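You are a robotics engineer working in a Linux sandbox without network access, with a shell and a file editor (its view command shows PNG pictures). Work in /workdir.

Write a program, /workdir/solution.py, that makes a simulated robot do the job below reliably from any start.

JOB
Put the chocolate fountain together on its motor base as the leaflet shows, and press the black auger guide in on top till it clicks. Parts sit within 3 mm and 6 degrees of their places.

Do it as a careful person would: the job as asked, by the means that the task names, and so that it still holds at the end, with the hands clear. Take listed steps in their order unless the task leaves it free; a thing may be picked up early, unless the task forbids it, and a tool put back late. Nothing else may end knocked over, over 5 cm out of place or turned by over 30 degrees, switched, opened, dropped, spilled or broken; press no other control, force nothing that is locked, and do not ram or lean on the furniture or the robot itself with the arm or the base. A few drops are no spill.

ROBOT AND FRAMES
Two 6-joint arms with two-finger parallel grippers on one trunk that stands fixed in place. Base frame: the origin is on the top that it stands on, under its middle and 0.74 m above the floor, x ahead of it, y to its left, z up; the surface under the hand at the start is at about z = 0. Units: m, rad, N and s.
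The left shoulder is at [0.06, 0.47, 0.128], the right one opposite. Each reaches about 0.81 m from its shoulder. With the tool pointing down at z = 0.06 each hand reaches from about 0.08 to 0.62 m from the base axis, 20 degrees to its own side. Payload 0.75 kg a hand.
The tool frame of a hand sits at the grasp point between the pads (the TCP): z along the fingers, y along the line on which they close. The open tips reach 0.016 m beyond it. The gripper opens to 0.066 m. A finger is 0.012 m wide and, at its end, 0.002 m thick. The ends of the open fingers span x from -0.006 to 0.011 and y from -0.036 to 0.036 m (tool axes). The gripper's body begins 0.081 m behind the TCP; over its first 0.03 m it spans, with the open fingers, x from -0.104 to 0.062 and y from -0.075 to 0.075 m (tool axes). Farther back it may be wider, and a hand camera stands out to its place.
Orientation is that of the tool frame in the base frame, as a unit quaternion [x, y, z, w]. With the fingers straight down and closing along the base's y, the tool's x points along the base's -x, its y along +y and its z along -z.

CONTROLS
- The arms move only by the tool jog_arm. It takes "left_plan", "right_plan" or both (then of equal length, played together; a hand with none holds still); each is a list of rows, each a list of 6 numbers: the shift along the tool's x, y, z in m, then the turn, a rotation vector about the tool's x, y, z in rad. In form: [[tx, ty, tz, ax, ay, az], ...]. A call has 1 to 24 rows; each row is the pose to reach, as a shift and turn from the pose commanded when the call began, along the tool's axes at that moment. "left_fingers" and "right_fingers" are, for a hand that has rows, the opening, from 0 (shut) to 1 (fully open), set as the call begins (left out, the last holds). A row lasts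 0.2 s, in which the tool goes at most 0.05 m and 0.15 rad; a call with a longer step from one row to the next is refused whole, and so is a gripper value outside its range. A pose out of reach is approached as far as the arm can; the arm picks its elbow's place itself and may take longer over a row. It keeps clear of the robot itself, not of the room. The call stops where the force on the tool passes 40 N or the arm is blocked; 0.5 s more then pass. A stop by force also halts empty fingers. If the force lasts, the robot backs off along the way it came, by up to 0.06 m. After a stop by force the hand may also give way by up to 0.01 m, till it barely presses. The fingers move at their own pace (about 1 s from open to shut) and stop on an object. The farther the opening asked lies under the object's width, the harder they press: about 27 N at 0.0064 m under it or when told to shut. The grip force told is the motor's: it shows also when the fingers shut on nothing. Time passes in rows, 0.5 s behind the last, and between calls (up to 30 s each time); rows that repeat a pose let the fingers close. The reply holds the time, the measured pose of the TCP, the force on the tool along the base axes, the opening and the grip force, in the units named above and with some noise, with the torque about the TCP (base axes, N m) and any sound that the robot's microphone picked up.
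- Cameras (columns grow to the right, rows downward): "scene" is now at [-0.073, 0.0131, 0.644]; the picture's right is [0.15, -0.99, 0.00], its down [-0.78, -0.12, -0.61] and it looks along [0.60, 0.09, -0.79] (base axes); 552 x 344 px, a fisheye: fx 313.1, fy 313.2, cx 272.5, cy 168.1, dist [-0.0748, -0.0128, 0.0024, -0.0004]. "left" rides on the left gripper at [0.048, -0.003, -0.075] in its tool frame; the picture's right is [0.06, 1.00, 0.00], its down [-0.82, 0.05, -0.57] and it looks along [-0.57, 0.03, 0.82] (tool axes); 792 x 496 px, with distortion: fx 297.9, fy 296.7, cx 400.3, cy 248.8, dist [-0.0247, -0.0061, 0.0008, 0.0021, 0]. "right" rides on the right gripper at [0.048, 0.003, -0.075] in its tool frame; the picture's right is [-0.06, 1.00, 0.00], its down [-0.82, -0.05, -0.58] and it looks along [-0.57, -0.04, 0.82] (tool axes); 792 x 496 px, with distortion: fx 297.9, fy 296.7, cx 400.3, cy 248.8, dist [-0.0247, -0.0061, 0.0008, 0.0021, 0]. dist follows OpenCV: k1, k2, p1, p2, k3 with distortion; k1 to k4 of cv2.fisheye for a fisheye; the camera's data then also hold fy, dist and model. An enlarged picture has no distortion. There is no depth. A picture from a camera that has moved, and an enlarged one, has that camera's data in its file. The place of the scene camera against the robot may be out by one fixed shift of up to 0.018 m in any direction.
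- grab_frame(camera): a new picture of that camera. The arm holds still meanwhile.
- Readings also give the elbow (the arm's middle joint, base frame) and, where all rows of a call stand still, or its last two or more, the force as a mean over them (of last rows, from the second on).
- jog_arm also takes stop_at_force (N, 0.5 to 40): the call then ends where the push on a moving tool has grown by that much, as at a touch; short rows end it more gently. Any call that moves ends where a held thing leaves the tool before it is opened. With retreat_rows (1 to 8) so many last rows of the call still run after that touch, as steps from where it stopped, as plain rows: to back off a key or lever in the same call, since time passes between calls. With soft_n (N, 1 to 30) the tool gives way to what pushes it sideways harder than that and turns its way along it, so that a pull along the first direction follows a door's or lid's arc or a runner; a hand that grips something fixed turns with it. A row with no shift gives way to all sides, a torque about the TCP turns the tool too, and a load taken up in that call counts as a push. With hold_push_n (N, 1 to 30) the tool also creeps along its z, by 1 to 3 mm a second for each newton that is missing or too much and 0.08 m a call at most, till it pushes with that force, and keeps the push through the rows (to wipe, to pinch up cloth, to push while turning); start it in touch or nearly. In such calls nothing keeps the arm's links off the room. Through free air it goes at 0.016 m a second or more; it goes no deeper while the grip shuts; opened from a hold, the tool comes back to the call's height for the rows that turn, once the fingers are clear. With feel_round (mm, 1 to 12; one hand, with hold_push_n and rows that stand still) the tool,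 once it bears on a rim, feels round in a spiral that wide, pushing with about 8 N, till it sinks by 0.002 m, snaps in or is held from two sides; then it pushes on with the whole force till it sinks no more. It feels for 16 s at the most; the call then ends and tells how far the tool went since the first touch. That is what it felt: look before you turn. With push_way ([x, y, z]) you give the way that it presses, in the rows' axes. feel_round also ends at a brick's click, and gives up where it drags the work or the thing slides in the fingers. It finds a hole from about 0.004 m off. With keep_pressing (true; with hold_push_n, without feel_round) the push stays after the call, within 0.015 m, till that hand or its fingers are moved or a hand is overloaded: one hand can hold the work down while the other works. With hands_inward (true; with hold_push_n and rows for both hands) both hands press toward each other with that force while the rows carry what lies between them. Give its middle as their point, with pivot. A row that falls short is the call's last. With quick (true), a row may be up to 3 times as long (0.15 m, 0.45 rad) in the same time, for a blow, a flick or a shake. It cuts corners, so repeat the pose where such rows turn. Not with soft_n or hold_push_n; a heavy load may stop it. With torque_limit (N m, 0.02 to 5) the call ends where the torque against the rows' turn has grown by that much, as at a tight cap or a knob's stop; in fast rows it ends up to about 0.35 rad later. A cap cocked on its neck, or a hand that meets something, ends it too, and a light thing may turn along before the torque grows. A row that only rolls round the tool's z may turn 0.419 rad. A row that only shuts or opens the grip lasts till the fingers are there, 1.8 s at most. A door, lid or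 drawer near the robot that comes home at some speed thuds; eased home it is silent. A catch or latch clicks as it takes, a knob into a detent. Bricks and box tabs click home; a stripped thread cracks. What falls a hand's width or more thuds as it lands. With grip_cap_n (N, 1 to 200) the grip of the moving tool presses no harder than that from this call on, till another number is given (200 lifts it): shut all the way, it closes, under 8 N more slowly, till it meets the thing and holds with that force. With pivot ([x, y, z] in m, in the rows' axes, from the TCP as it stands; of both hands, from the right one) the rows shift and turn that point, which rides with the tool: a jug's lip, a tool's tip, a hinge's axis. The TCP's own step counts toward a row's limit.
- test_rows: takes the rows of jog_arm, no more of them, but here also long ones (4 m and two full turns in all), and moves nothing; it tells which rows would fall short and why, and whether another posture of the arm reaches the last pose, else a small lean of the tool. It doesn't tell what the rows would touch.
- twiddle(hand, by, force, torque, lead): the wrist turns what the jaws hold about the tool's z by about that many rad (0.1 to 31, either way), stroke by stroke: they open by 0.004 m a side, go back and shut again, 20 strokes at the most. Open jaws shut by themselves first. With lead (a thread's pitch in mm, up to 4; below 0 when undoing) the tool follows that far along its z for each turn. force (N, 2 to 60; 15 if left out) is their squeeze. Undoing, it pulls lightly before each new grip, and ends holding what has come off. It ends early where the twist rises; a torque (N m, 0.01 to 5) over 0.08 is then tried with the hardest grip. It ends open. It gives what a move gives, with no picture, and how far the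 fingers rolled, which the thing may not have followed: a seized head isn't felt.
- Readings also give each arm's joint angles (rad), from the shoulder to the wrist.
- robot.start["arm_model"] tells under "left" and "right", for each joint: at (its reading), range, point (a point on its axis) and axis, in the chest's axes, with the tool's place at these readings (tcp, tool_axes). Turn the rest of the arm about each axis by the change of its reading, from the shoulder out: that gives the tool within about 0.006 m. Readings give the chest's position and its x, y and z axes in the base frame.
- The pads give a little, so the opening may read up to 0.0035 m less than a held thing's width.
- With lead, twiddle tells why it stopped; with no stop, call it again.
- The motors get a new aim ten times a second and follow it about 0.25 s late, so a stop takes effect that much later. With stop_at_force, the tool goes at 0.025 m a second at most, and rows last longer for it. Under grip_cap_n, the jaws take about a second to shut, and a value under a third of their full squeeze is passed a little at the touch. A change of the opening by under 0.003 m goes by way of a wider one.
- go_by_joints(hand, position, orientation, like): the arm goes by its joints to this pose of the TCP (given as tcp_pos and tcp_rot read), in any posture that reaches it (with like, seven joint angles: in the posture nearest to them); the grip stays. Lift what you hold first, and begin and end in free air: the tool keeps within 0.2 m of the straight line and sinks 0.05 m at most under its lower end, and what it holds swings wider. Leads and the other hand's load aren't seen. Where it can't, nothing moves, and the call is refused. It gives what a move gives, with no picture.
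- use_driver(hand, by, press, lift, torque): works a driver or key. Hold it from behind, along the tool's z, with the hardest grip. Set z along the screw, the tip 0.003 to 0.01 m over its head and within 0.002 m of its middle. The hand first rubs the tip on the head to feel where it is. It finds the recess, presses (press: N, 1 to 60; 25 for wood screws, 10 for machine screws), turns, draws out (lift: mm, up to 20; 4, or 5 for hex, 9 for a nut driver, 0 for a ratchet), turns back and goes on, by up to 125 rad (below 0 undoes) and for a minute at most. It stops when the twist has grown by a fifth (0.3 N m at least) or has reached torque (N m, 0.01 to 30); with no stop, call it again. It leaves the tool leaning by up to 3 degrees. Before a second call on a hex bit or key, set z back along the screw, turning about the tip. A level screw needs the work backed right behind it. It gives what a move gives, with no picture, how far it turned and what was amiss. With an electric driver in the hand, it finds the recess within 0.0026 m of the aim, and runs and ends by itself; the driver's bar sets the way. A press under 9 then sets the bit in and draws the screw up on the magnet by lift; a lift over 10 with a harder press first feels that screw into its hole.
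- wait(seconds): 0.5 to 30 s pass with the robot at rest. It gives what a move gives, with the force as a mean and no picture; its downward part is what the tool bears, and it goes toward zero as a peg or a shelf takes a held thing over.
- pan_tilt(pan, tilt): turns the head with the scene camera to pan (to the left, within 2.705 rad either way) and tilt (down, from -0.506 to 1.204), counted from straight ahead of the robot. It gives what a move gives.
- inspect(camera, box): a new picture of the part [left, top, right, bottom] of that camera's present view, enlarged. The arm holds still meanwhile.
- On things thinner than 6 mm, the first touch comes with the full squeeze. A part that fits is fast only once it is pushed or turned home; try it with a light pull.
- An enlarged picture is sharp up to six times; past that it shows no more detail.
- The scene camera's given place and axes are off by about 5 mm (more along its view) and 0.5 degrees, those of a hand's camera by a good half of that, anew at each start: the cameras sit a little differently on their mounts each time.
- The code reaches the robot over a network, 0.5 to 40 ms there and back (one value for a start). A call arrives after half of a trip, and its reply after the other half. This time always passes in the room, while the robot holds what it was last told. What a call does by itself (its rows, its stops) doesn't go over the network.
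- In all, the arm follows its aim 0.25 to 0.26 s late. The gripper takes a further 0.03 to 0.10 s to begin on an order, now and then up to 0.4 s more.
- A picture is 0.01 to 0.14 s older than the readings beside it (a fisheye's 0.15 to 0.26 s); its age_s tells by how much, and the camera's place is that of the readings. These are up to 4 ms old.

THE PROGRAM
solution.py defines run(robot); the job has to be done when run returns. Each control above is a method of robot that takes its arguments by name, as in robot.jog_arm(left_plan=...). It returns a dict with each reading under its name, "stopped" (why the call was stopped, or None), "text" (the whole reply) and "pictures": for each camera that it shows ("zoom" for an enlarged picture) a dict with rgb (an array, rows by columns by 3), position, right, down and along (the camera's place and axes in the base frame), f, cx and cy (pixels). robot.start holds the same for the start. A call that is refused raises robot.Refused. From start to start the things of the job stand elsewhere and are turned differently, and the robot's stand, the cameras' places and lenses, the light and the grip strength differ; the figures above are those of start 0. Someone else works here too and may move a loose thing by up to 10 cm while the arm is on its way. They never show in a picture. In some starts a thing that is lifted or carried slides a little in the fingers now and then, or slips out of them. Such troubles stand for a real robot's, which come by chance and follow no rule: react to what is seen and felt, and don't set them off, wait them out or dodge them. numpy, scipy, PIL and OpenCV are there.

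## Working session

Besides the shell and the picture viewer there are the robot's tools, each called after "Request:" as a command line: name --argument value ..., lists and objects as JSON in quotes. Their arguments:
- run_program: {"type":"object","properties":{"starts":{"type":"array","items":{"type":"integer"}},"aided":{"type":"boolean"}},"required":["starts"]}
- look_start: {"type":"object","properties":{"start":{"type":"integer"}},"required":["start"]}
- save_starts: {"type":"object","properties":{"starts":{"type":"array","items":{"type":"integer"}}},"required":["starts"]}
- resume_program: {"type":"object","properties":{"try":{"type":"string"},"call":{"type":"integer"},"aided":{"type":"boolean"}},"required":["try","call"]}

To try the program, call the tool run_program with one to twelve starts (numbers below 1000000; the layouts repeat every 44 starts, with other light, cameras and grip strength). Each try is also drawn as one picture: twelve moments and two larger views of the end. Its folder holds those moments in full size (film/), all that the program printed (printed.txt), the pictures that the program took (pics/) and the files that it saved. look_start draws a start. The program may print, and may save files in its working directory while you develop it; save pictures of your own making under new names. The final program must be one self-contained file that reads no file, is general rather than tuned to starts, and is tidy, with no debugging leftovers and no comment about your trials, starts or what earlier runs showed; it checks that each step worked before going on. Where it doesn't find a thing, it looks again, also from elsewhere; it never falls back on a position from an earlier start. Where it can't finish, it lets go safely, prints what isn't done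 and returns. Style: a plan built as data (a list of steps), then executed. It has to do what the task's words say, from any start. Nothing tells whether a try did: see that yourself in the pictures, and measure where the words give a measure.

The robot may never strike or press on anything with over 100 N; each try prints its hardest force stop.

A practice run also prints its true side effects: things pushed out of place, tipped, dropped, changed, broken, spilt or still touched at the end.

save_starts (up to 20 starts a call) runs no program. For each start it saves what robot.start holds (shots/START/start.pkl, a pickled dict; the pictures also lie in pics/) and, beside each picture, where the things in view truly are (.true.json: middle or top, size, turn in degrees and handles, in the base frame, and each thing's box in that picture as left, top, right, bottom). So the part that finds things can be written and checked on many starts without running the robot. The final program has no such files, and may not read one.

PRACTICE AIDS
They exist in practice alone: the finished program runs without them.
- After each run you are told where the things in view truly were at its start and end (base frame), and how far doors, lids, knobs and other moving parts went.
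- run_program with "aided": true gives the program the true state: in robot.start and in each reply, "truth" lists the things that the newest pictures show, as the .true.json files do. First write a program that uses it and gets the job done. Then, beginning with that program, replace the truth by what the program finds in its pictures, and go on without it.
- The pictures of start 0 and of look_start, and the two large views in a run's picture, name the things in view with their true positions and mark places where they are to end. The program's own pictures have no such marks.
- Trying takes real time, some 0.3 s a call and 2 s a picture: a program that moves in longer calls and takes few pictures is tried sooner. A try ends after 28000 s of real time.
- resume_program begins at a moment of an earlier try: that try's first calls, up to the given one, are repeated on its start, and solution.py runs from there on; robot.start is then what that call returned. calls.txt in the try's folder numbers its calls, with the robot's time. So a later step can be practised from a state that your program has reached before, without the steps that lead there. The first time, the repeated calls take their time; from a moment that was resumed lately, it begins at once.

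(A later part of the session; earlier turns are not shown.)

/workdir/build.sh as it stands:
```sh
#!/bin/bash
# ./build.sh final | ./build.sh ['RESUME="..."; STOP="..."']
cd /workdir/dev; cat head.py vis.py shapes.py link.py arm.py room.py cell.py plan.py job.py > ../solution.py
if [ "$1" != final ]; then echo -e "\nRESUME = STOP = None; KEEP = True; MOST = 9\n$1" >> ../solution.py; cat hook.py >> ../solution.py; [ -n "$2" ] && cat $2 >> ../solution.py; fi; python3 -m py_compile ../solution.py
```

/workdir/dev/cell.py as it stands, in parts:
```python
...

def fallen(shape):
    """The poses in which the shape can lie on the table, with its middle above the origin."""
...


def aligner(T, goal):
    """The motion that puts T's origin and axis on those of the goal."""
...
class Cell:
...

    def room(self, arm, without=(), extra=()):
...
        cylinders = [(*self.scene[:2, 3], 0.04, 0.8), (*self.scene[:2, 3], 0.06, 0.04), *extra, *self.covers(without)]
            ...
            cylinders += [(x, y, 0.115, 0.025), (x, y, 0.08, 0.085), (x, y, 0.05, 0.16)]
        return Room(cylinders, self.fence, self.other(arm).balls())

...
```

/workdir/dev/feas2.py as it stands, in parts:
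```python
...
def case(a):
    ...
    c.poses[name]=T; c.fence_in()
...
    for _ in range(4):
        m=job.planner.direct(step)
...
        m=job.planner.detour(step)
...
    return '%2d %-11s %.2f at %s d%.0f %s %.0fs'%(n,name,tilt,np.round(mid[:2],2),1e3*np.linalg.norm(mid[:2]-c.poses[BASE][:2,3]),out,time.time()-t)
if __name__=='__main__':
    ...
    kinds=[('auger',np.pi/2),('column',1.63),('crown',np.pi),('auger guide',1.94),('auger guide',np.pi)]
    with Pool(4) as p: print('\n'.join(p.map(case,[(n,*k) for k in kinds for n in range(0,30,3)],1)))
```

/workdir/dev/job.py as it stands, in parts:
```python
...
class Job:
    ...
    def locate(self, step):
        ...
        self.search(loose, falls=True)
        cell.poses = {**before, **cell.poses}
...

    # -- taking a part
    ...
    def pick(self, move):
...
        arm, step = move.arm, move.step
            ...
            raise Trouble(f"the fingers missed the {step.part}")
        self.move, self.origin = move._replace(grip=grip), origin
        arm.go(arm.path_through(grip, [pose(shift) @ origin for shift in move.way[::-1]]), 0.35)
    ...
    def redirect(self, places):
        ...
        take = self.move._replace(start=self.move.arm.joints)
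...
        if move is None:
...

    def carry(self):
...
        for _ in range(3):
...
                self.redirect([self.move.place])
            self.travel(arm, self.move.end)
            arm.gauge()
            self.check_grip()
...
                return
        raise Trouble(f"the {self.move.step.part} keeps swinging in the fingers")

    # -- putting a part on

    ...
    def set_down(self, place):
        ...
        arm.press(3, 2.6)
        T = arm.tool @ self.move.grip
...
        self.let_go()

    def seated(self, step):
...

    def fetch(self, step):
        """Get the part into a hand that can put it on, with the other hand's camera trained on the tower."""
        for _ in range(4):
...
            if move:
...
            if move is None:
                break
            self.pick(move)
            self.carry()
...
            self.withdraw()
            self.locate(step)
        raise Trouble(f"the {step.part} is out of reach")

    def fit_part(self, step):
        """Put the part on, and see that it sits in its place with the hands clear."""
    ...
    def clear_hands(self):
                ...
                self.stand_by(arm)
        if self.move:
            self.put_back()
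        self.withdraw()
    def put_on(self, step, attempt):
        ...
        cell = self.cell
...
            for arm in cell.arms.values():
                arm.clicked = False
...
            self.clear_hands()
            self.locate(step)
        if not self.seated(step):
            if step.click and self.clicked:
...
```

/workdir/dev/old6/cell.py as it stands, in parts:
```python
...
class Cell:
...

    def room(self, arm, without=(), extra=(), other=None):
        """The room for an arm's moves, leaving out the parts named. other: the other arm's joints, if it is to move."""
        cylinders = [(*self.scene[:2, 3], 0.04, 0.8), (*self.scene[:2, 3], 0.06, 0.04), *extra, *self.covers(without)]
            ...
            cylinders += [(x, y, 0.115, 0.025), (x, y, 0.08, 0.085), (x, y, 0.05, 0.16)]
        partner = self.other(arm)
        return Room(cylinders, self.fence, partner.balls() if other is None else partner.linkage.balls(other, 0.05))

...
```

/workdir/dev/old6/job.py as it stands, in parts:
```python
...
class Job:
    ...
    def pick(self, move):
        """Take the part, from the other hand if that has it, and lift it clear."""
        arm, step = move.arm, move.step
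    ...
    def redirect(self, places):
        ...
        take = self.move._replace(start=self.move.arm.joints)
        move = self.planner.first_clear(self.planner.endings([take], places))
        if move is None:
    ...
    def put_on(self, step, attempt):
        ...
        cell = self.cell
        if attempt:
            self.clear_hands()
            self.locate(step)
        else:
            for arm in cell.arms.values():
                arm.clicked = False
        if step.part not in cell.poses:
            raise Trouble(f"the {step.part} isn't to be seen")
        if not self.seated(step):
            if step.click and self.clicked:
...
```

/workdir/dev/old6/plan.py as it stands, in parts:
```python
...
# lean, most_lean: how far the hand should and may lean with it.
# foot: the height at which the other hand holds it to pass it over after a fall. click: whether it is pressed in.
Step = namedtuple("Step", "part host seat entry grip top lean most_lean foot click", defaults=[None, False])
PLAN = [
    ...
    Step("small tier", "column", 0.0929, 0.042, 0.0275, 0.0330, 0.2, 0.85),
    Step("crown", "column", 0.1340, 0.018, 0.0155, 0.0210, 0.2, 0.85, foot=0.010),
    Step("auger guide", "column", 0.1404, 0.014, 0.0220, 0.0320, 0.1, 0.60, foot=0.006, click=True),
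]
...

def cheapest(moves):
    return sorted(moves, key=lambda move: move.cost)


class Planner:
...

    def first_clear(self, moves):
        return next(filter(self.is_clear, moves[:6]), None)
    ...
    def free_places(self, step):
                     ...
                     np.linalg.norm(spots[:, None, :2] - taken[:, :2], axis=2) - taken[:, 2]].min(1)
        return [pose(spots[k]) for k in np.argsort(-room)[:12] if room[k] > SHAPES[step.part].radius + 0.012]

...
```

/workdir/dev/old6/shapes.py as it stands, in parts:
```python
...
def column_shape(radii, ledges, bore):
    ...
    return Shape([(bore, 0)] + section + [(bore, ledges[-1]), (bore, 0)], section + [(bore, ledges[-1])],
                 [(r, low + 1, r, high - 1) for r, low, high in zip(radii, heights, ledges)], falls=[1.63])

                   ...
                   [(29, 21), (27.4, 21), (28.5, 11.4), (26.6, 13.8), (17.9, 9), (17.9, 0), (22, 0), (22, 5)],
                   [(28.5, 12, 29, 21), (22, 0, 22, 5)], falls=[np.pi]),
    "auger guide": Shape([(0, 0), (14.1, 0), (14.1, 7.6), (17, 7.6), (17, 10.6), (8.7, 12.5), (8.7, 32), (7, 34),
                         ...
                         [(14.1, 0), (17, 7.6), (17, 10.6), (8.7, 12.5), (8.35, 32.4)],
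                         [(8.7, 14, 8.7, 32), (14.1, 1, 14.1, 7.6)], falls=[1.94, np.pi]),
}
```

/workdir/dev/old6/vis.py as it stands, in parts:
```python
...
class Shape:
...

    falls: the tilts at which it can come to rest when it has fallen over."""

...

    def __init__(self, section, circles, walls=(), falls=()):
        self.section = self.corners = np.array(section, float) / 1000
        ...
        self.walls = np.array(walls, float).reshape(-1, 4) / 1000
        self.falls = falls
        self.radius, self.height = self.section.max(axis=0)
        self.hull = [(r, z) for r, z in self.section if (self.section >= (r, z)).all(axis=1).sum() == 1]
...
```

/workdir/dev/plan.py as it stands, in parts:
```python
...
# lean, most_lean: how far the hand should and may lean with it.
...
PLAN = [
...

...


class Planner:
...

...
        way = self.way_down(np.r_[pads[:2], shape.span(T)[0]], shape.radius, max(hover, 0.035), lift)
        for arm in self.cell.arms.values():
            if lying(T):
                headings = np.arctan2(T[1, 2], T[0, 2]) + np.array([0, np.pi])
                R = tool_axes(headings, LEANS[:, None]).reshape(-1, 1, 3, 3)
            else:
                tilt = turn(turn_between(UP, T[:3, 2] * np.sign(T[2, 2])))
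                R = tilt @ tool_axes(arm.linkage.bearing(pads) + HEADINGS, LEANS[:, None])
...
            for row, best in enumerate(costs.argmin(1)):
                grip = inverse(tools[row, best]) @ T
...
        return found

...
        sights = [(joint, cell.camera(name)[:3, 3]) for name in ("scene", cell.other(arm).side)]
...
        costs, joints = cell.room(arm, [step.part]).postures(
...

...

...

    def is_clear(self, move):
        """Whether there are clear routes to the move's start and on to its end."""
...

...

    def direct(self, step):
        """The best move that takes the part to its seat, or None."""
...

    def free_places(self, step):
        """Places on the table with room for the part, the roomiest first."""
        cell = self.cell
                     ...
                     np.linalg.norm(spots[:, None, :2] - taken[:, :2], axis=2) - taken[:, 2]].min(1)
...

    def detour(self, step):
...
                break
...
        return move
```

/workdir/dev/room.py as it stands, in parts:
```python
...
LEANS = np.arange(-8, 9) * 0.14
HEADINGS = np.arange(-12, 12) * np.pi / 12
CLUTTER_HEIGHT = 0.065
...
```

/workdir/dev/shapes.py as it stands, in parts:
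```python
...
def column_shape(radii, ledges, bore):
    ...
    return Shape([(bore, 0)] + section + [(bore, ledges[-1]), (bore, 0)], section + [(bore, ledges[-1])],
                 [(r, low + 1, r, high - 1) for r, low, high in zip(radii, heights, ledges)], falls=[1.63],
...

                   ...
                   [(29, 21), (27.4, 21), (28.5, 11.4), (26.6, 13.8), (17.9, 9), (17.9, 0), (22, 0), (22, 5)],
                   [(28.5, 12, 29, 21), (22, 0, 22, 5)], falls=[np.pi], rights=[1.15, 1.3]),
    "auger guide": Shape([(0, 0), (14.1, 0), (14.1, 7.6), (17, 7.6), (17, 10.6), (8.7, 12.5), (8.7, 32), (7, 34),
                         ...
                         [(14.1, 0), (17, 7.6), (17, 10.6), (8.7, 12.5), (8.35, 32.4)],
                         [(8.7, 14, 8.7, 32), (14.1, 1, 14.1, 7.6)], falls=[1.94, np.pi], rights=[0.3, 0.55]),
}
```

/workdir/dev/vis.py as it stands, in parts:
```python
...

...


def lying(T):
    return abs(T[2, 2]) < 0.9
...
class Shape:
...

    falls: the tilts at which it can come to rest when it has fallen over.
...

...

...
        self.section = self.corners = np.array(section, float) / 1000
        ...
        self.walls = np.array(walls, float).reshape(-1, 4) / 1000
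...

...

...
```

```bash
cd /workdir/dev; mkdir -p old6; cp head.py vis.py shapes.py link.py arm.py room.py cell.py plan.py job.py old6/; cat > /tmp/e.py <<'EOF'
exec(open('ed.py').read())
sub('vis.py','''    falls: the tilts at which it can come to rest when it has fallen over."""''','''    falls: the tilts at which it can come to rest when it has fallen over.
    rights: the tilts at which it can be let go on the table to end up standing."""''')
sub('vis.py','''    def __init__(self, section, circles, walls=(), falls=()):''','''    def __init__(self, section, circles, walls=(), falls=(), rights=()):''')
sub('vis.py','''        self.falls = falls
''','''        self.falls, self.rights = falls, rights
''')
sub('vis.py','''    def cover(self, T):''','''    def resting(self, turns):
        """For each of the turns, the pose in which the shape touches the table with its middle above the origin."""
        return np.array([raised(T, -self.span(T)[0]) for T in pose(-turns[:, :, 2] * self.height / 2, turns)])

    def cover(self, T):''')
sub('vis.py','''def lying(T):''','''def tilt_of(T):
    return np.arctan2(np.hypot(*T[:2, 2]), T[2, 2])


def lying(T):''')
sub('shapes.py','falls=[1.63])','falls=[1.63],\n                 rights=[0.0])')
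sub('shapes.py','falls=[np.pi]),','falls=[np.pi], rights=[1.15, 1.3]),')
sub('shapes.py','falls=[1.94, np.pi]),','falls=[1.94, np.pi], rights=[0.3, 0.55]),')
cut('cell.py','def fallen(shape):','def aligner','''def fallen(shape):
    """The poses in which the shape can lie on the table, with its middle above the origin."""
    return [T for tilt in shape.falls
            for T in shape.resting(about(2, np.arange(48 if tilt < 3 else 1) * np.pi / 24) @ about(1, tilt))]


''')
sub('plan.py','''# foot: the height at which the other hand holds it to pass it over after a fall. click: whether it is pressed in.
Step = namedtuple("Step", "part host seat entry grip top lean most_lean foot click", defaults=[None, False])''','''# click: whether it is pressed in till it clicks.
Step = namedtuple("Step", "part host seat entry grip top lean most_lean click", defaults=[False])''')
sub('plan.py',', foot=0.010','');sub('plan.py',', foot=0.006','')
sub('plan.py','''def cheapest(moves):
    return sorted(moves, key=lambda move: move.cost)
''','''def lean_of(grip):
    """How far the tool leans against the axis of the part that it holds."""
    return np.arctan2(-grip[0, 2], -grip[2, 2])
''')
cut('plan.py','    def takes(self','    def is_clear','''    def takes(self, step, T):
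        """The ways in which either arm can grip the part at T, as moves without an end."""
        shape, hover, found = SHAPES[step.part], self.hover(step, T), []
        pads = np.maximum(along(T, step.grip), (-np.inf, -np.inf, 0.011))
        lift = max(self.clear_height(step.part, T), hover + 0.036, (step.grip + 0.02) * lying(T))
        way = self.way_down(np.r_[pads[:2], shape.span(T)[0]], shape.radius, max(hover, 0.035), lift)
        for arm in self.cell.arms.values():
            if lying(T):
                headings = np.arctan2(T[1, 2], T[0, 2]) + np.array([0, np.pi])
                R = tool_axes(headings, LEANS[:, None]).reshape(-1, 1, 3, 3)
            else:
                tilt = turn(turn_between(UP, T[:3, 2] * np.sign(T[2, 2])))
                R = tilt @ tool_axes(arm.linkage.bearing(pads) + HEADINGS, LEANS[:, None])
            tools = pose(pads - R @ PADS, R)
            costs, joints = self.cell.room(arm, [step.part]).postures(arm.linkage, tools, way, opening(step))
            for row, best in enumerate(costs.argmin(1)):
                grip = inverse(tools[row, best]) @ T
                lean = lean_of(grip)
                awkward = (lean - step.lean) ** 2 + 2 * min(lean, 0) ** 2 if standing(T) else lean ** 2 / 3
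                if np.isfinite(costs[row, best]) and (abs(lean) < step.most_lean or not standing(T)):
                    found.append(Move(costs[row, best] + awkward, step, arm, grip, way, joints[row, best], None, None))
        return found

    def ending(self, take, places):
        """The take as a move to the best of these poses, all on one spot. A list of that move, or an empty one."""
        cell, step, arm, shape = self.cell, take.step, take.arm, SHAPES[take.step.part]
        joint = apply(places[0], np.vstack([circle(8) * shape.radius + UP * z for z in (0, step.grip / 2)]))
        sights = [(joint, cell.camera(name)[:3, 3]) for name in ("scene", cell.other(arm).side)]
        way = [UP * self.clear_height(step.part, places[0])]
        costs, joints = cell.room(arm, [step.part]).postures(
            arm.linkage, places @ inverse(take.grip), way, opening(step), sights)
        move = take._replace(cost=take.cost + costs.min(), end=joints[costs.argmin()], place=places[costs.argmin()])
        return [move] if np.isfinite(move.cost) else []

    def endings(self, takes, place):
        """The moves that bring the part to a place, with any spin about its axis."""
        places = place @ pose(np.zeros((len(HEADINGS), 3)), about(2, HEADINGS))
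        return [move for take in takes for move in self.ending(take, places)]

    def seatings(self, step, T):
        """The moves that take the part from T to its seat. Only a part that can't be stood up goes there lying."""
        if not standing(T) and SHAPES[step.part].rights:
            return []
        return self.endings([take for take in self.takes(step, T) if abs(lean_of(take.grip)) < 1.6], self.goal(step))

    def rightings(self, step, T, spot):
        """The moves that take a fallen part from T to a spot on the table, where it ends up standing or nearer to that."""
        shape, found = SHAPES[step.part], []
        tilts = [tilt for tilt in (*shape.rights, *shape.falls) if tilt < tilt_of(T) - 0.4]
        for take, tilt in itertools.product(self.takes(step, T) if tilts else [], tilts):
            lean = lean_of(take.grip)
            turns = tool_axes(HEADINGS, lean - np.sign(lean) * tilt) @ take.grip[:3, :3]
            found += self.ending(take._replace(cost=take.cost + 2 * tilt), spot @ shape.resting(turns))
        return found

''')
cut('plan.py','    def first_clear','    def free_places','''    def best_clear(self, moves):
        return next(filter(self.is_clear, sorted(moves, key=lambda move: move.cost)[:6]), None)

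    def direct(self, step):
        """The best move that takes the part to its seat, or None."""
        return self.best_clear(self.seatings(step, self.cell.poses[step.part]))

''')
sub('plan.py','''        return [pose(spots[k]) for k in np.argsort(-room)[:12] if room[k] > SHAPES[step.part].radius + 0.012]''','''        shape = SHAPES[step.part]
        needed = max(shape.radius, shape.height / 2 * lying(cell.poses[step.part])) + 0.012
        return [pose(spots[k]) for k in np.argsort(-room)[:12] if room[k] > needed]''')
cut('plan.py','    def detour',None,'''    def detour(self, step):
        """A move on the table that stands the part up, or else leaves it where it can be taken better; or None."""
        shape, T, spots = SHAPES[step.part], self.cell.poses[step.part], self.free_places(step)
        move = self.best_clear([move for spot in spots[:6] for move in self.rightings(step, T, spot)])
        takes, turns = self.takes(step, T), about(2, HEADINGS[::2] if lying(T) else HEADINGS) @ T[:3, :3]
        for spot in spots:
            if move or not takes:
                break
            places = spot @ shape.resting(turns)
            works = [bool(self.seatings(step, place) or self.rightings(step, place, spot))
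                     for place in (places if lying(T) else places[:1])]
            if any(works):
                usable = places[works] if lying(T) else places
                move = self.best_clear([move for take in takes for move in self.ending(take, usable)])
        return move
''')
# job
cut('job.py','''        if self.move:
            self.move.arm.set_gap(OPEN_GAP)''','''        self.move, self.origin = move._replace''','')
sub('job.py','"""Take the part, from the other hand if that has it, and lift it clear."""','"""Take the part and lift it clear."""')
sub('job.py','''        move = self.planner.first_clear(self.planner.endings([take], places))''','''        move = self.planner.best_clear([move for place in places for move in self.planner.endings([take], place)])''')
cut('job.py','    def carry(self):','    # -- putting a part on','''    def carry(self):
        """Bring the held part above the move's place and in line with it, also if it swings in the fingers."""
        arm, axis = self.move.arm, self.move.place[:3, 2]
        for _ in range(3):
            if (arm.linkage.tool(self.move.end) @ self.move.grip)[:3, 2] @ axis < 0.97:
                self.redirect([self.move.place])
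            self.travel(arm, self.move.end)
            arm.gauge()
            self.check_grip()
            if (arm.tool @ self.move.grip)[:3, 2] @ axis > 0.96:
                return
        raise Trouble(f"the {self.move.step.part} keeps swinging in the fingers")

''')
sub('job.py','''        T = arm.tool @ self.move.grip
        self.cell.poses[name] = upright(T, place[2, 3]) if standing(T) else T
        self.let_go()
''','''        T = arm.tool @ self.move.grip
        rights = tilt_of(place) < max(SHAPES[name].rights, default=0.0) + 0.1
        self.cell.poses[name] = upright(T, place[2, 3] * standing(T)) if rights else T
        self.let_go()
''')
cut('job.py','    def fetch(self, step):','    def fit_part','''    def fetch(self, step):
        """Get the part into a hand that can put it on, with the other hand's camera trained on the tower."""
        for _ in range(4):
            move = self.planner.direct(step)
            if move:
                self.cell.train_on_tower(self.cell.other(move.arm), step.host)
                return self.pick(move)
            move = self.planner.detour(step)
            if move is None:
                break
            self.pick(move)
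            self.carry()
            self.set_down(self.move.place)
            self.withdraw()
            self.locate(step)
        raise Trouble(f"the {step.part} is out of reach")

''')
sub('job.py','''        cell.poses = {**before, **cell.poses}
''','''        cell.poses = {**before, **cell.poses}
        if name not in cell.poses:
            raise Trouble(f"the {name} isn't to be seen")
''')
sub('job.py','''        if attempt:
            self.clear_hands()
            self.locate(step)
        else:
            for arm in cell.arms.values():
                arm.clicked = False
        if step.part not in cell.poses:
            raise Trouble(f"the {step.part} isn't to be seen")
''','''        if not attempt:
            for arm in cell.arms.values():
                arm.clicked = False
        if attempt or step.part not in cell.poses:
            self.clear_hands()
            self.locate(step)
''')
sub('cell.py','''    def room(self, arm, without=(), extra=(), other=None):
        """The room for an arm's moves, leaving out the parts named. other: the other arm's joints, if it is to move."""''','''    def room(self, arm, without=(), extra=()):
        """The room for an arm's moves, leaving out the parts named and taking in the extra cylinders."""''')
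sub('cell.py','''        partner = self.other(arm)
        return Room(cylinders, self.fence, partner.balls() if other is None else partner.linkage.balls(other, 0.05))''','''        return Room(cylinders, self.fence, self.other(arm).balls())''')
sub('feas2.py','''    m=job.planner.direct(step); out='---'
    if m: out='dir '+desc(m)
    elif step.foot and (r:=job.planner.relay(step)): out='rel '+desc(r[0])+' '+desc(r[1])
    elif (m:=job.planner.detour(step)): out='det '+desc(m)
''','''    out='t%d '%len(job.planner.takes(step,T))
    for _ in range(4):
        m=job.planner.direct(step)
        if m: out+='dir '+desc(m); break
        m=job.planner.detour(step)
        if not m: out+='---'; break
        out+='det '+desc(m)+'>%.0f '%np.degrees(tilt_of(m.place)); c.poses[name]=upright(m.place) if tilt_of(m.place)<max(sh.rights,default=0)+0.1 else m.place
''')
EOF
python3 /tmp/e.py; time OMP_NUM_THREADS=1 python3 feas2.py
```

```text
 0 auger       1.57 at [0.09 0.26] d229 t0 --- 0s
 3 auger       1.57 at [0.01 0.25] d303 t0 --- 0s
 6 auger       1.57 at [0.07 0.3 ] d248 t0 --- 0s
 9 auger       1.57 at [0.14 0.25] d220 t2 dir L3.1/-58 0s
12 auger       1.57 at [0.17 0.32] d347 t0 --- 0s
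15 auger       1.57 at [0.27 0.43] d320 t14 dir L2.8/+82 0s
18 auger       1.57 at [0.27 0.38] d358 t10 dir L2.7/-42 0s
21 auger       1.57 at [0.02 0.27] d304 t3 dir L2.6/-50 0s
24 auger       1.57 at [0.23 0.35] d255 t6 dir L3.3/+90 0s
27 auger       1.57 at [0.11 0.31] d320 t0 --- 0s
 0 column      1.63 at [0.07 0.08] d231 t31 det L3.1/+69>0 dir L0.0/+16 1s
 3 column      1.63 at [0.42 0.06] d198 t20 det R2.7/-69>0 dir L0.1/+24 2s
 6 column      1.63 at [0.05 0.16] d178 t12 det L3.0/+77>0 dir L0.0/+16 1s
 9 column      1.63 at [0.15 0.2 ] d168 t5 det L2.6/-69>0 dir L0.8/+24 1s
12 column      1.63 at [0.44 0.04] d209 t10 det R3.6/-77>0 dir L0.4/+32 6s
15 column      1.63 at [0.08 0.22] d243 t8 --- 0s
18 column      1.63 at [0.08 0.12] d210 t21 det L1.6/-85>0 dir L1.0/+32 2s
21 column      1.63 at [ 0.11 -0.01] d175 t26 det R1.7/-69>0 dir L0.2/+32 2s
24 column      1.63 at [0.12 0.11] d208 t0 --- 0s
27 column      1.63 at [ 0.1  -0.06] d195 t20 det L1.4/+109>93 det L4.7/+93>0 dir L0.1/+32 3s
 0 crown       3.14 at [ 0.16 -0.05] d247 t27 det R6.3/-124>74 dir L0.4/+24 7s
 3 crown       3.14 at [-0.11 -0.08] d353 t0 --- 3s
 6 crown       3.14 at [ 0.22 -0.19] d284 t21 det R6.7/+132>74 dir R1.5/+32 5s
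 9 crown       3.14 at [ 0.31 -0.15] d227 t21 det L6.2/-124>74 dir L0.5/+8 5s
12 crown       3.14 at [ 0.11 -0.15] d178 t14 det R7.1/-124>74 dir R0.6/+16 4s
15 crown       3.14 at [0.31 0.01] d102 t0 --- 4s
18 crown       3.14 at [0.46 0.16] d237 t15 det L6.7/-124>74 dir L0.4/+16 5s
21 crown       3.14 at [-0.01 -0.16] d361 t23 det R6.3/-124>74 dir L0.8/+40 6s
24 crown       3.14 at [0.16 0.04] d194 t25 det R6.7/-124>74 dir R2.3/+48 7s
27 crown       3.14 at [ 0.29 -0.17] d205 t15 det R6.3/-124>74 dir R1.0/+24 5s
 0 auger guide 1.94 at [0.48 0.25] d208 t7 det L5.9/+135>111 det R2.9/-63>17 dir L0.2/+24 12s
 3 auger guide 1.94 at [ 0.31 -0.12] d180 t3 det R2.9/+119>111 det R3.5/-71>32 dir R0.5/+24 9s
 6 auger guide 1.94 at [0.13 0.27] d199 t1 det L5.4/-95>111 det L3.3/-79>32 dir R0.9/+32 30s
 9 auger guide 1.94 at [0.4  0.17] d270 t6 det L2.5/+103>111 det L3.0/-63>17 dir L0.3/+8 15s
12 auger guide 1.94 at [0.36 0.2 ] d251 t27 det L3.1/-63>17 dir L0.5/+24 3s
15 auger guide 1.94 at [0.19 0.23] d161 t8 det L3.8/+71>32 dir L0.2/+16 7s
18 auger guide 1.94 at [ 0.06 -0.14] d252 t10 det L3.9/+127>111 det L2.9/-55>17 dir L0.2/+16 14s
21 auger guide 1.94 at [ 0.25 -0.15] d222 t28 det R2.9/-55>17 dir R1.3/+32 4s
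24 auger guide 1.94 at [ 0.28 -0.06] d188 t27 det R2.8/-55>17 dir L0.6/+32 4s
27 auger guide 1.94 at [0.13 0.05] d145 t10 det R2.7/-79>32 dir R0.9/+24 3s
 0 auger guide 3.14 at [0.48 0.25] d208 t14 det L8.8/+148>111 det R3.1/-79>32 dir L0.2/+24 6s
 3 auger guide 3.14 at [ 0.31 -0.12] d180 t14 det R7.3/-156>111 det R3.0/-79>32 dir R0.4/+24 8s
 6 auger guide 3.14 at [0.13 0.27] d199 t8 det L8.6/+148>111 det R2.7/-79>32 dir R1.2/+32 8s
 9 auger guide 3.14 at [0.4  0.17] d270 t17 det R6.8/-132>111 det R3.0/-63>17 dir R0.4/+24 7s
12 auger guide 3.14 at [0.36 0.2 ] d251 t14 det L7.4/-156>111 det L3.2/-79>32 dir L0.4/+24 6s
15 auger guide 3.14 at [0.19 0.23] d161 t14 det L8.3/+148>111 det R3.3/-79>32 dir L0.3/+24 12s
18 auger guide 3.14 at [ 0.06 -0.14] d252 t25 det L7.1/-148>111 det L3.3/-79>32 dir L0.2/+16 10s
21 auger guide 3.14 at [ 0.25 -0.15] d222 t23 det R7.4/-156>111 det R3.2/-79>32 dir R1.4/+32 9s
24 auger guide 3.14 at [ 0.28 -0.06] d188 t27 det R7.3/-156>111 det R3.1/-79>32 dir L0.5/+32 8s
27 auger guide 3.14 at [0.13 0.05] d145 t20 det R7.6/-148>111 det R3.2/-63>17 dir R1.3/+24 5s
real	1m5.615s
user	2m4.389s
sys	0m2.827s
```

```bash
cd /workdir/dev; cat > t5.py <<'EOF'
src=open('/workdir/dev/feas2.py').read(); src=src[:src.index("    out='t%d '")]; exec(src+"    return job,c,step,T\n")
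for a in [(0,'auger',np.pi/2),(3,'auger',np.pi/2),(6,'auger',np.pi/2),(12,'auger',np.pi/2),(27,'auger',np.pi/2),(24,'column',1.63),(15,'column',1.63),(15,'crown',np.pi)]:
    job,c,step,T=case(a); P=job.planner; shape=SHAPES[step.part]; hover=P.hover(step,T)
    pads = np.maximum(along(T, step.grip), (-np.inf, -np.inf, 0.011))
    lift = max(P.clear_height(step.part, T), hover + 0.036, (step.grip + 0.02) * lying(T))
    way = P.way_down(np.r_[pads[:2], shape.span(T)[0]], shape.radius, max(hover, 0.035), lift)
    print(a,'pads',pads,'axis',T[:3,2],'lift %.3f'%lift, 'from shoulder %.3f'%np.linalg.norm(pads[:2]-(0.06,0.47)), len(way))
    for arm in c.arms.values():
        headings = np.arctan2(T[1, 2], T[0, 2]) + np.array([0, np.pi]); R = tool_axes(headings if lying(T) else HEADINGS, LEANS[:, None]).reshape(-1, 3, 3); tools = pose(pads - R @ PADS, R)
        q=arm.linkage.solve(pose(divided([*way,np.zeros(3)],[2]*len(way)))@tools[:,None]); lo,hi=arm.linkage.limits
        ok=((q>lo)&(q<hi)).all(1); print('  ',arm.side,'reach',np.isfinite(q).all((1,2)).sum(),'per joint ok',ok.sum(0),'all',ok.all(1).sum(), 'bottom ok',((q[:,-1]>lo)&(q[:,-1]<hi)).all(1).sum(),end=' ')
        g=q[ok.all(1)]
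        if len(g):
            cl=c.room(arm,[step.part]).clearances(arm.linkage,g,opening(step)); m=cl.min((1,2)); k=m.argmax(); print('best room %.3f'%m[k],np.unravel_index(cl[k].argmin(),cl[k].shape),arm.linkage.balls(g[k])[np.unravel_index(cl[k].argmin(),cl[k].shape)],end='')
        print()
print(arm.linkage.limits)
EOF
OMP_NUM_THREADS=1 python3 t5.py
```

```text
(0, 'auger', 1.5707963267948966) pads [0.1151 0.2001 0.0143] axis [ 0.3515 -0.9362  0.    ] lift 0.154 from shoulder 0.275 1
   left reach 34 per joint ok [34 34 31 34 26 22] all 15 bottom ok 19 best room -0.024 (np.int64(2), np.int64(15)) [0.1547 0.0605 0.0793 0.032 ]
   right reach 8 per joint ok [34  8  8  8  8  8] all 8 bottom ok 10 best room -0.030 (np.int64(2), np.int64(17)) [0.1637 0.0707 0.0845 0.036 ]Traceback (most recent call last):
  File "/workdir/dev/t5.py", line 3, in <module>
    job,c,step,T=case(a); P=job.planner; shape=SHAPES[step.part]; hover=P.hover(step,T)
                 ~~~~^^^
  File "<string>", line 3, in case
  File "<string>", line 8, in layout
TypeError: 'numpy.ndarray' object is not callable
```

```bash
cd /workdir/dev; sed -i 's/\bR = tool_axes/RR = tool_axes/; s/pose(pads - R @ PADS, R)/pose(pads - RR @ PADS, RR)/' t5.py; OMP_NUM_THREADS=1 python3 t5.py | sed 's/np.int64//g'
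```

```text
(0, 'auger', 1.5707963267948966) pads [0.1151 0.2001 0.0143] axis [ 0.3515 -0.9362  0.    ] lift 0.154 from shoulder 0.275 1
   left reach 34 per joint ok [34 34 31 34 26 22] all 15 bottom ok 19 best room -0.024 ((2), (15)) [0.1547 0.0605 0.0793 0.032 ]
   right reach 8 per joint ok [34  8  8  8  8  8] all 8 bottom ok 10 best room -0.030 ((2), (17)) [0.1637 0.0707 0.0845 0.036 ]
(3, 'auger', 1.5707963267948966) pads [-0.0504  0.2575  0.0143] axis [-0.999   0.0445  0.    ] lift 0.154 from shoulder 0.239 1
   left reach 34 per joint ok [34 34 34 34 34 34] all 34 bottom ok 34 best room 0.003 ((2), (6)) [-0.0848  0.3061  0.0797  0.015 ]
   right reach 0 per joint ok [34  0  0  0  0  0] all 0 bottom ok 0 
(6, 'auger', 1.5707963267948966) pads [0.1236 0.2593 0.0143] axis [ 0.8263 -0.5632  0.    ] lift 0.154 from shoulder 0.220 1
   left reach 34 per joint ok [34 34 34 34 32 33] all 31 bottom ok 33 best room -0.005 ((2), (26)) [0.1355 0.1809 0.1106 0.023 ]
   right reach 0 per joint ok [34  0  0  0  0  0] all 0 bottom ok 0 
(12, 'auger', 1.5707963267948966) pads [0.1122 0.2951 0.0143] axis [-0.8843 -0.4669  0.    ] lift 0.154 from shoulder 0.183 1
   left reach 34 per joint ok [34 34 34 34 34 34] all 34 bottom ok 34 best room -0.001 ((0), (36)) [-0.0511  0.5405  0.3977  0.035 ]
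   right reach 0 per joint ok [34  0  0  0  0  0] all 0 bottom ok 0 
(27, 'auger', 1.5707963267948966) pads [0.0448 0.3181 0.0143] axis [-0.9942  0.1075  0.    ] lift 0.154 from shoulder 0.153 1
   left reach 34 per joint ok [34 34 34 34 34 32] all 32 bottom ok 32 best room -0.010 ((2), (23)) [0.1474 0.3653 0.0672 0.023 ]
   right reach 0 per joint ok [34  0  0  0  0  0] all 0 bottom ok 0 
(24, 'column', 1.63) pads [0.1661 0.0924 0.0241] axis [ 0.8843 -0.4631 -0.0592] lift 0.142 from shoulder 0.392 1
   left reach 34 per joint ok [34 34 34 34 28 34] all 28 bottom ok 34 best room 0.004 ((2), (7)) [0.1486 0.061  0.0246 0.006 ]
   right reach 12 per joint ok [34 12 10 12 12 12] all 10 bottom ok 20 best room -0.015 ((2), (13)) [0.235  0.1094 0.077  0.015 ]
(15, 'column', 1.63) pads [0.0582 0.1755 0.0241] axis [-0.5355 -0.8424 -0.0592] lift 0.142 from shoulder 0.295 1
   left reach 34 per joint ok [34 34 34 34 30 33] all 29 bottom ok 33 best room 0.012 ((2), (11)) [0.0267 0.2098 0.0761 0.013 ]
   right reach 10 per joint ok [34 10  9 10 10 10] all 9 bottom ok 12 best room -0.008 ((2), (15)) [-0.0295  0.0598  0.0892  0.032 ]
(15, 'crown', 3.141592653589793) pads [0.3108 0.0069 0.011 ] axis [ 0. -0. -1.] lift 0.196 from shoulder 0.527 3
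   left reach 138 per joint ok [408 138 129 133 130 130] all 118 bottom ok 284 best room -0.015 ((4), (5)) [0.2498 0.0392 0.1016 0.015 ]
   right reach 278 per joint ok [408 270 248 274 256 267] all 233 bottom ok 265 best room -0.001 ((5), (0)) [0.2748 0.0061 0.0291 0.006 ]
[[-2.9343 -1.6951  0.5759 -2.9343  0.22   -2.9343]
 [ 2.9343  1.1017  2.9867  2.9343  2.0791  2.9343]]
```

```bash
cd /workdir/dev; cat > /tmp/e.py <<'EOF'
exec(open('ed.py').read())
sub('plan.py','''                R = tool_axes(headings, LEANS[:, None]).reshape(-1, 1, 3, 3)
''','''                R = turn(ROLLS[:, None] * T[:3, 2]) @ tool_axes(headings, LEANS[:, None]).reshape(-1, 1, 3, 3)
''')
sub('room.py','''HEADINGS = ''','''ROLLS = np.arange(-2, 3) * 0.2
HEADINGS = ''')
sub('feas2.py',"for k in kinds for n in range(0,30,3)","for k in kinds[:2] for n in range(30)")
sub('feas2.py',"Pool(4)","Pool(2)")
EOF
python3 /tmp/e.py; time OMP_NUM_THREADS=1 python3 feas2.py | cut -c1-110
```

```text
 0 auger       1.57 at [0.09 0.26] d229 t2 dir L3.5/-82 4s
 1 auger       1.57 at [-0.07  0.26] d344 t8 dir L2.5/+74 3s
 2 auger       1.57 at [0.15 0.18] d252 t29 dir L0.9/+50 0s
 3 auger       1.57 at [0.01 0.25] d303 t16 dir L2.9/+82 0s
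 4 auger       1.57 at [0.04 0.21] d328 t7 det L3.2/-122>90 dir L2.1/-82 1s
 5 auger       1.57 at [0.07 0.21] d249 t5 det L2.2/+98>90 dir L2.8/+90 1s
 6 auger       1.57 at [0.07 0.3 ] d248 t0 --- 0s
 7 auger       1.57 at [0.15 0.31] d375 t8 dir L3.0/+74 0s
 8 auger       1.57 at [0.19 0.27] d155 t0 --- 0s
 9 auger       1.57 at [0.14 0.25] d220 t8 dir L2.6/+66 1s
10 auger       1.57 at [0.24 0.39] d228 t13 dir L3.6/+90 0s
11 auger       1.57 at [0.2  0.36] d280 t15 dir L0.7/+50 0s
12 auger       1.57 at [0.17 0.32] d347 t4 det L3.6/-130>90 dir L1.6/+50 2s
13 auger       1.57 at [0.23 0.31] d174 t0 --- 0s
14 auger       1.57 at [0.18 0.26] d185 t2 det L6.2/+122>90 dir R3.1/-74 5s
15 auger       1.57 at [0.27 0.43] d320 t17 dir L2.5/+74 0s
16 auger       1.57 at [0.18 0.36] d376 t5 det L4.5/+122>90 dir R0.9/+50 11s
17 auger       1.57 at [0.26 0.25] d222 t18 dir L2.5/-82 3s
18 auger       1.57 at [0.27 0.38] d358 t26 dir L1.1/+50 0s
19 auger       1.57 at [0.17 0.22] d190 t18 dir R2.0/-58 0s
20 auger       1.57 at [0.21 0.18] d213 t7 dir L2.4/+74 0s
21 auger       1.57 at [0.02 0.27] d304 t17 dir L2.6/-50 0s
22 auger       1.57 at [0.21 0.39] d286 t0 --- 0s
23 auger       1.57 at [0.23 0.36] d275 t17 dir L1.3/+50 0s
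24 auger       1.57 at [0.23 0.35] d255 t16 dir L3.3/+90 0s
25 auger       1.57 at [0.32 0.32] d169 t21 dir L1.9/-82 0s
26 auger       1.57 at [0.28 0.37] d338 t18 dir L2.4/-82 4s
27 auger       1.57 at [0.11 0.31] d320 t1 det L7.1/+146>90 dir L1.9/-74 1s
28 auger       1.57 at [0.21 0.3 ] d275 t18 dir L0.6/+50 0s
29 auger       1.57 at [0.02 0.15] d341 t34 dir L2.3/+66 0s
 0 column      1.63 at [0.07 0.08] d231 t35 det L3.1/+69>0 dir L0.0/+16 1s
 1 column      1.63 at [-0.09  0.15] d340 t35 --- 0s
 2 column      1.63 at [ 0.1  -0.03] d287 t45 det L1.7/-69>0 dir L0.9/+32 2s
 3 column      1.63 at [0.42 0.06] d198 t21 det R2.0/-61>0 dir L0.1/+24 1s
 4 column      1.63 at [0.16 0.3 ] d319 t16 det L0.7/+45>0 dir L0.1/+32 1s
 5 column      1.63 at [0.03 0.1 ] d241 t29 det L3.9/+85>0 dir L0.4/+24 2s
 6 column      1.63 at [0.05 0.16] d178 t15 det L2.7/+61>0 dir L0.0/+16 1s
 7 column      1.63 at [0.04 0.1 ] d223 t21 det R3.0/-85>0 dir L0.4/+40 3s
 8 column      1.63 at [0.32 0.06] d287 t36 det L2.2/-77>0 dir L0.8/+0 4s
 9 column      1.63 at [0.15 0.2 ] d168 t10 det L2.6/-69>0 dir L0.8/+24 1s
10 column      1.63 at [0.06 0.28] d246 t5 det L3.6/-77>0 dir L0.2/+24 1s
11 column      1.63 at [0.44 0.2 ] d142 t19 det L1.7/+45>0 dir L0.2/+40 0s
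12 column      1.63 at [0.44 0.04] d209 t21 det R2.4/+61>0 dir L0.3/+32 4s
13 column      1.63 at [ 0.21 -0.01] d151 t0 --- 1s
14 column      1.63 at [0.17 0.1 ] d193 t39 det R1.2/-61>0 dir L0.3/+32 1s
15 column      1.63 at [0.08 0.22] d243 t21 --- 0s
16 column      1.63 at [0.26 0.19] d192 t17 det L3.6/+85>0 dir L0.5/+40 1s
17 column      1.63 at [0.02 0.16] d244 t21 det L2.3/-69>0 dir L0.1/+24 1s
18 column      1.63 at [0.08 0.12] d210 t36 det L1.5/-61>0 dir L1.0/+32 2s
19 column      1.63 at [-0.03  0.32] d405 t5 det L2.7/+69>0 dir R0.5/+48 2s
20 column      1.63 at [0.27 0.12] d146 t15 det L1.1/-77>0 dir L0.8/+40 1s
21 column      1.63 at [ 0.11 -0.01] d175 t39 det R1.4/-77>0 dir L0.1/+32 1s
22 column      1.63 at [0.19 0.19] d156 t20 det R2.0/-61>0 dir L0.1/+32 1s
23 column      1.63 at [0.42 0.08] d190 t9 det L2.7/-85>0 dir L0.0/+16 1s
24 column      1.63 at [0.12 0.11] d208 t14 det L6.7/+101>0 dir L0.0/+24 1s
25 column      1.63 at [0.04 0.2 ] d204 t12 --- 0s
26 column      1.63 at [0.2  0.21] d173 t21 det L1.5/+45>0 dir L0.4/+24 1s
27 column      1.63 at [ 0.1  -0.06] d195 t25 det L5.2/+101>0 dir L0.1/+32 1s
28 column      1.63 at [0.05 0.05] d243 t32 det L3.4/+69>0 dir L0.1/+32 1s
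29 column      1.63 at [ 0.19 -0.14] d236 t37 det R1.4/+61>0 dir L0.9/+32 1s
real	0m40.803s
user	1m10.846s
sys	0m1.416s
```

```bash
cd /workdir/dev; cat > /tmp/e.py <<'EOF'
exec(open('ed.py').read())
sub('plan.py','''    def free_places(self, step):
        """Places on the table with room for the part, the roomiest first."""''','''    def free_places(self, step, radius=0.0):
        """Places on the table with room for the part, and for this radius, the roomiest first."""''')
sub('plan.py','''        shape = SHAPES[step.part]
        needed = max(shape.radius, shape.height / 2 * lying(cell.poses[step.part])) + 0.012
''','''        needed = max(SHAPES[step.part].radius, radius) + 0.012
''')
sub('plan.py','''        shape, T, spots = SHAPES[step.part], self.cell.poses[step.part], self.free_places(step)
        move = self.best_clear([move for spot in spots[:6] for move in self.rightings(step, T, spot)])
''','''        shape, T = SHAPES[step.part], self.cell.poses[step.part]
        move = self.best_clear([move for spot in self.free_places(step)[:6] for move in self.rightings(step, T, spot)])
''')
sub('plan.py','''        for spot in spots:
''','''        for spot in self.free_places(step, shape.height / 2 * lying(T)):
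''')
sub('feas2.py',"for k in kinds[:2] for n in range(30)","for k in kinds[1:2] for n in (1,15,25)")
EOF
python3 /tmp/e.py; OMP_NUM_THREADS=1 python3 feas2.py | cut -c1-110;  OMP_NUM_THREADS=1 python3 feas.py | cut -c1-110 | grep -E "det|---|W!"
cat > drop.py <<'EOF'

# forced drops, to practise the recovery
_start = int(re.search(r'start(\d+)', os.getcwd())[1]); _drops = list(DROPS.get(_start, [])) if not RESUME else []
_go = Arm.go
def go(self, path, speed=1.0):
    job, who = DBG['job'], sys._getframe(1).f_code.co_name
    if job.move and job.move.arm is self and _drops and _drops[0][0] == job.move.step.part:
        _, phase, x = _drops[0]
        if who == ('travel' if phase == 'carry' else 'pick'):
            rows = self.paced(path, speed); k = len(rows) if phase == 'tilt' else max(1, int(len(rows) * x)); _go(self, list(rows[:k]), speed)
            if phase == 'tilt':
                goals = [self.tool @ pose(PADS, about(1, a)) @ pose(-PADS) for a in np.linspace(0, x, 8)]; q = self.linkage.solve(np.array(goals))
                lo, hi = self.linkage.limits; ok = np.cumprod(((q > lo) & (q < hi)).all(1)).astype(bool); _go(self, list(q[ok]), 0.5)
            say('MOVED DROP', _drops.pop(0), fm(apply(self.tool, PADS), d=0), 'tilt %.0f' % np.degrees(tilt_of(self.tool @ job.move.grip)))
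            self.jog(np.zeros((3, 6)), min(1, (self.gap + 0.025) / OPEN_GAP)); self.jog(np.zeros((2, 6)), 0.0); self.held_width = None
            raise Trouble('dropped')
    return _go(self, path, speed) if who == 'gauge' else _named[who](self, path, speed) if who in _named else _go(self, path, speed)
_named = {}
for _n in ('travel', 'pick', 'bring', 'land', 'approach', 'rise', 'put_back'):
    exec(f"def {_n}_(s, p, v): return _go(s, p, v)\n_named['{_n}'] = {_n}_")
Arm.go = go
EOF
cd ..; ./build.sh 'DROPS={0:[("auger","lift",1)],1:[("column","tilt",-0.5)],2:[("auger","lift",0.7),("crown","tilt",-0.9)],3:[("basin","carry",0.6),("column","lift",1),("auger guide","tilt",-0.7)],9:[("auger","carry",0.5),("large tier","carry",0.5)],12:[("column","carry",0.5),("crown","carry",0.4)],18:[("medium tier","carry",1),("crown","tilt",0.9),("auger guide","carry",0.4)],21:[("auger","lift",1),("small tier","carry",0.7),("auger guide","lift",1)]}; MOST=3' drop.py; cp solution.py v/sol_029.py
```

```text
 1 column      1.63 at [-0.09  0.15] d340 t35 det L1.6/+45>0 dir L0.0/+16 2s
15 column      1.63 at [0.08 0.22] d243 t21 det R1.5/-61>0 dir L0.0/+24 2s
25 column      1.63 at [0.04 0.2 ] d204 t12 det R1.8/-69>0 dir L0.0/+8 1s
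14 L0.4/+16    L0.4/+32    L0.2/+8     det R0.1/+8 L0.5/+8     L1.9/+48    L0.3/+8     L0.1/+0     5.6s
```

```bash
cd /workdir; ./build.sh 'DROPS={0:[("auger","lift",1)]}; MOST=3; STOP="column"' drop.py
```

```text
(no output)
```

Request:
run_program --starts '[0]' --aided true

```text
start 0: the program ran to its end; ended at 412 s after 337 calls; force stops 0; side effects: none; picture: runs/029_start0/film.png
truly, at the start (base frame, m): fountain motor base middle [0.295, 0.152, 0.046], turned -89.0 degrees; fountain basin middle [0.399, 0.389, 0.021], turned -87.0 degrees; auger middle [0.159, 0.272, 0.083], turned -104.0 degrees; fountain column middle [0.138, 0.089, 0.074], turned -140.0 degrees; large tier middle [0.413, -0.191, 0.017], turned 14.0 degrees; medium tier middle [0.431, -0.009, 0.017], turned -101.0 degrees; small tier middle [0.166, -0.171, 0.017], turned 79.0 degrees; crown middle [0.225, -0.042, 0.011], turned -163.0 degrees; auger guide middle [0.412, 0.186, 0.017], turned -71.0 degrees; auger stand middle [0.159, 0.272, 0.015], turned -104.0 degrees; leaflet middle [0.619, 0.11, 0.133], turned -90.0 degrees; purple tea tin middle [0.345, -0.34, 0.03], turned -65.0 degrees; green tea tin middle [0.435, -0.34, 0.03], turned -92.0 degrees
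truly, at the end (base frame, m): fountain motor base middle [0.295, 0.151, 0.046], turned -89.0 degrees; fountain basin middle [0.295, 0.151, 0.083], turned -136.0 degrees; auger middle [0.182, 0.25, 0.064], turned -113.0 degrees; fountain column middle [0.138, 0.089, 0.074], turned -140.0 degrees; large tier middle [0.413, -0.191, 0.017], turned 14.0 degrees; medium tier middle [0.431, -0.009, 0.017], turned -101.0 degrees; small tier middle [0.166, -0.171, 0.017], turned 79.0 degrees; crown middle [0.225, -0.042, 0.011], turned -163.0 degrees; auger guide middle [0.412, 0.186, 0.017], turned -71.0 degrees; purple tea tin middle [0.345, -0.34, 0.03], turned -65.0 degrees; red tea tin middle [0.345, -0.425, 0.03], turned -74.0 degrees; green tea tin middle [0.435, -0.34, 0.03], turned -92.0 degrees; tea scoop middle [0.245, -0.43, 0.009], turned -90.0 degrees; yellow tea tin middle [0.435, -0.425, 0.03], turned -101.0 degrees; auger stand middle [0.16, 0.271, 0.015], turned -104.0 degrees; blue tea tin middle [0.345, -0.51, 0.03], turned -83.0 degrees
Trouble: dropped.
Trouble: the auger isn't to be seen.
Trouble: the auger isn't to be seen.
Trouble: the auger isn't to be seen.
```

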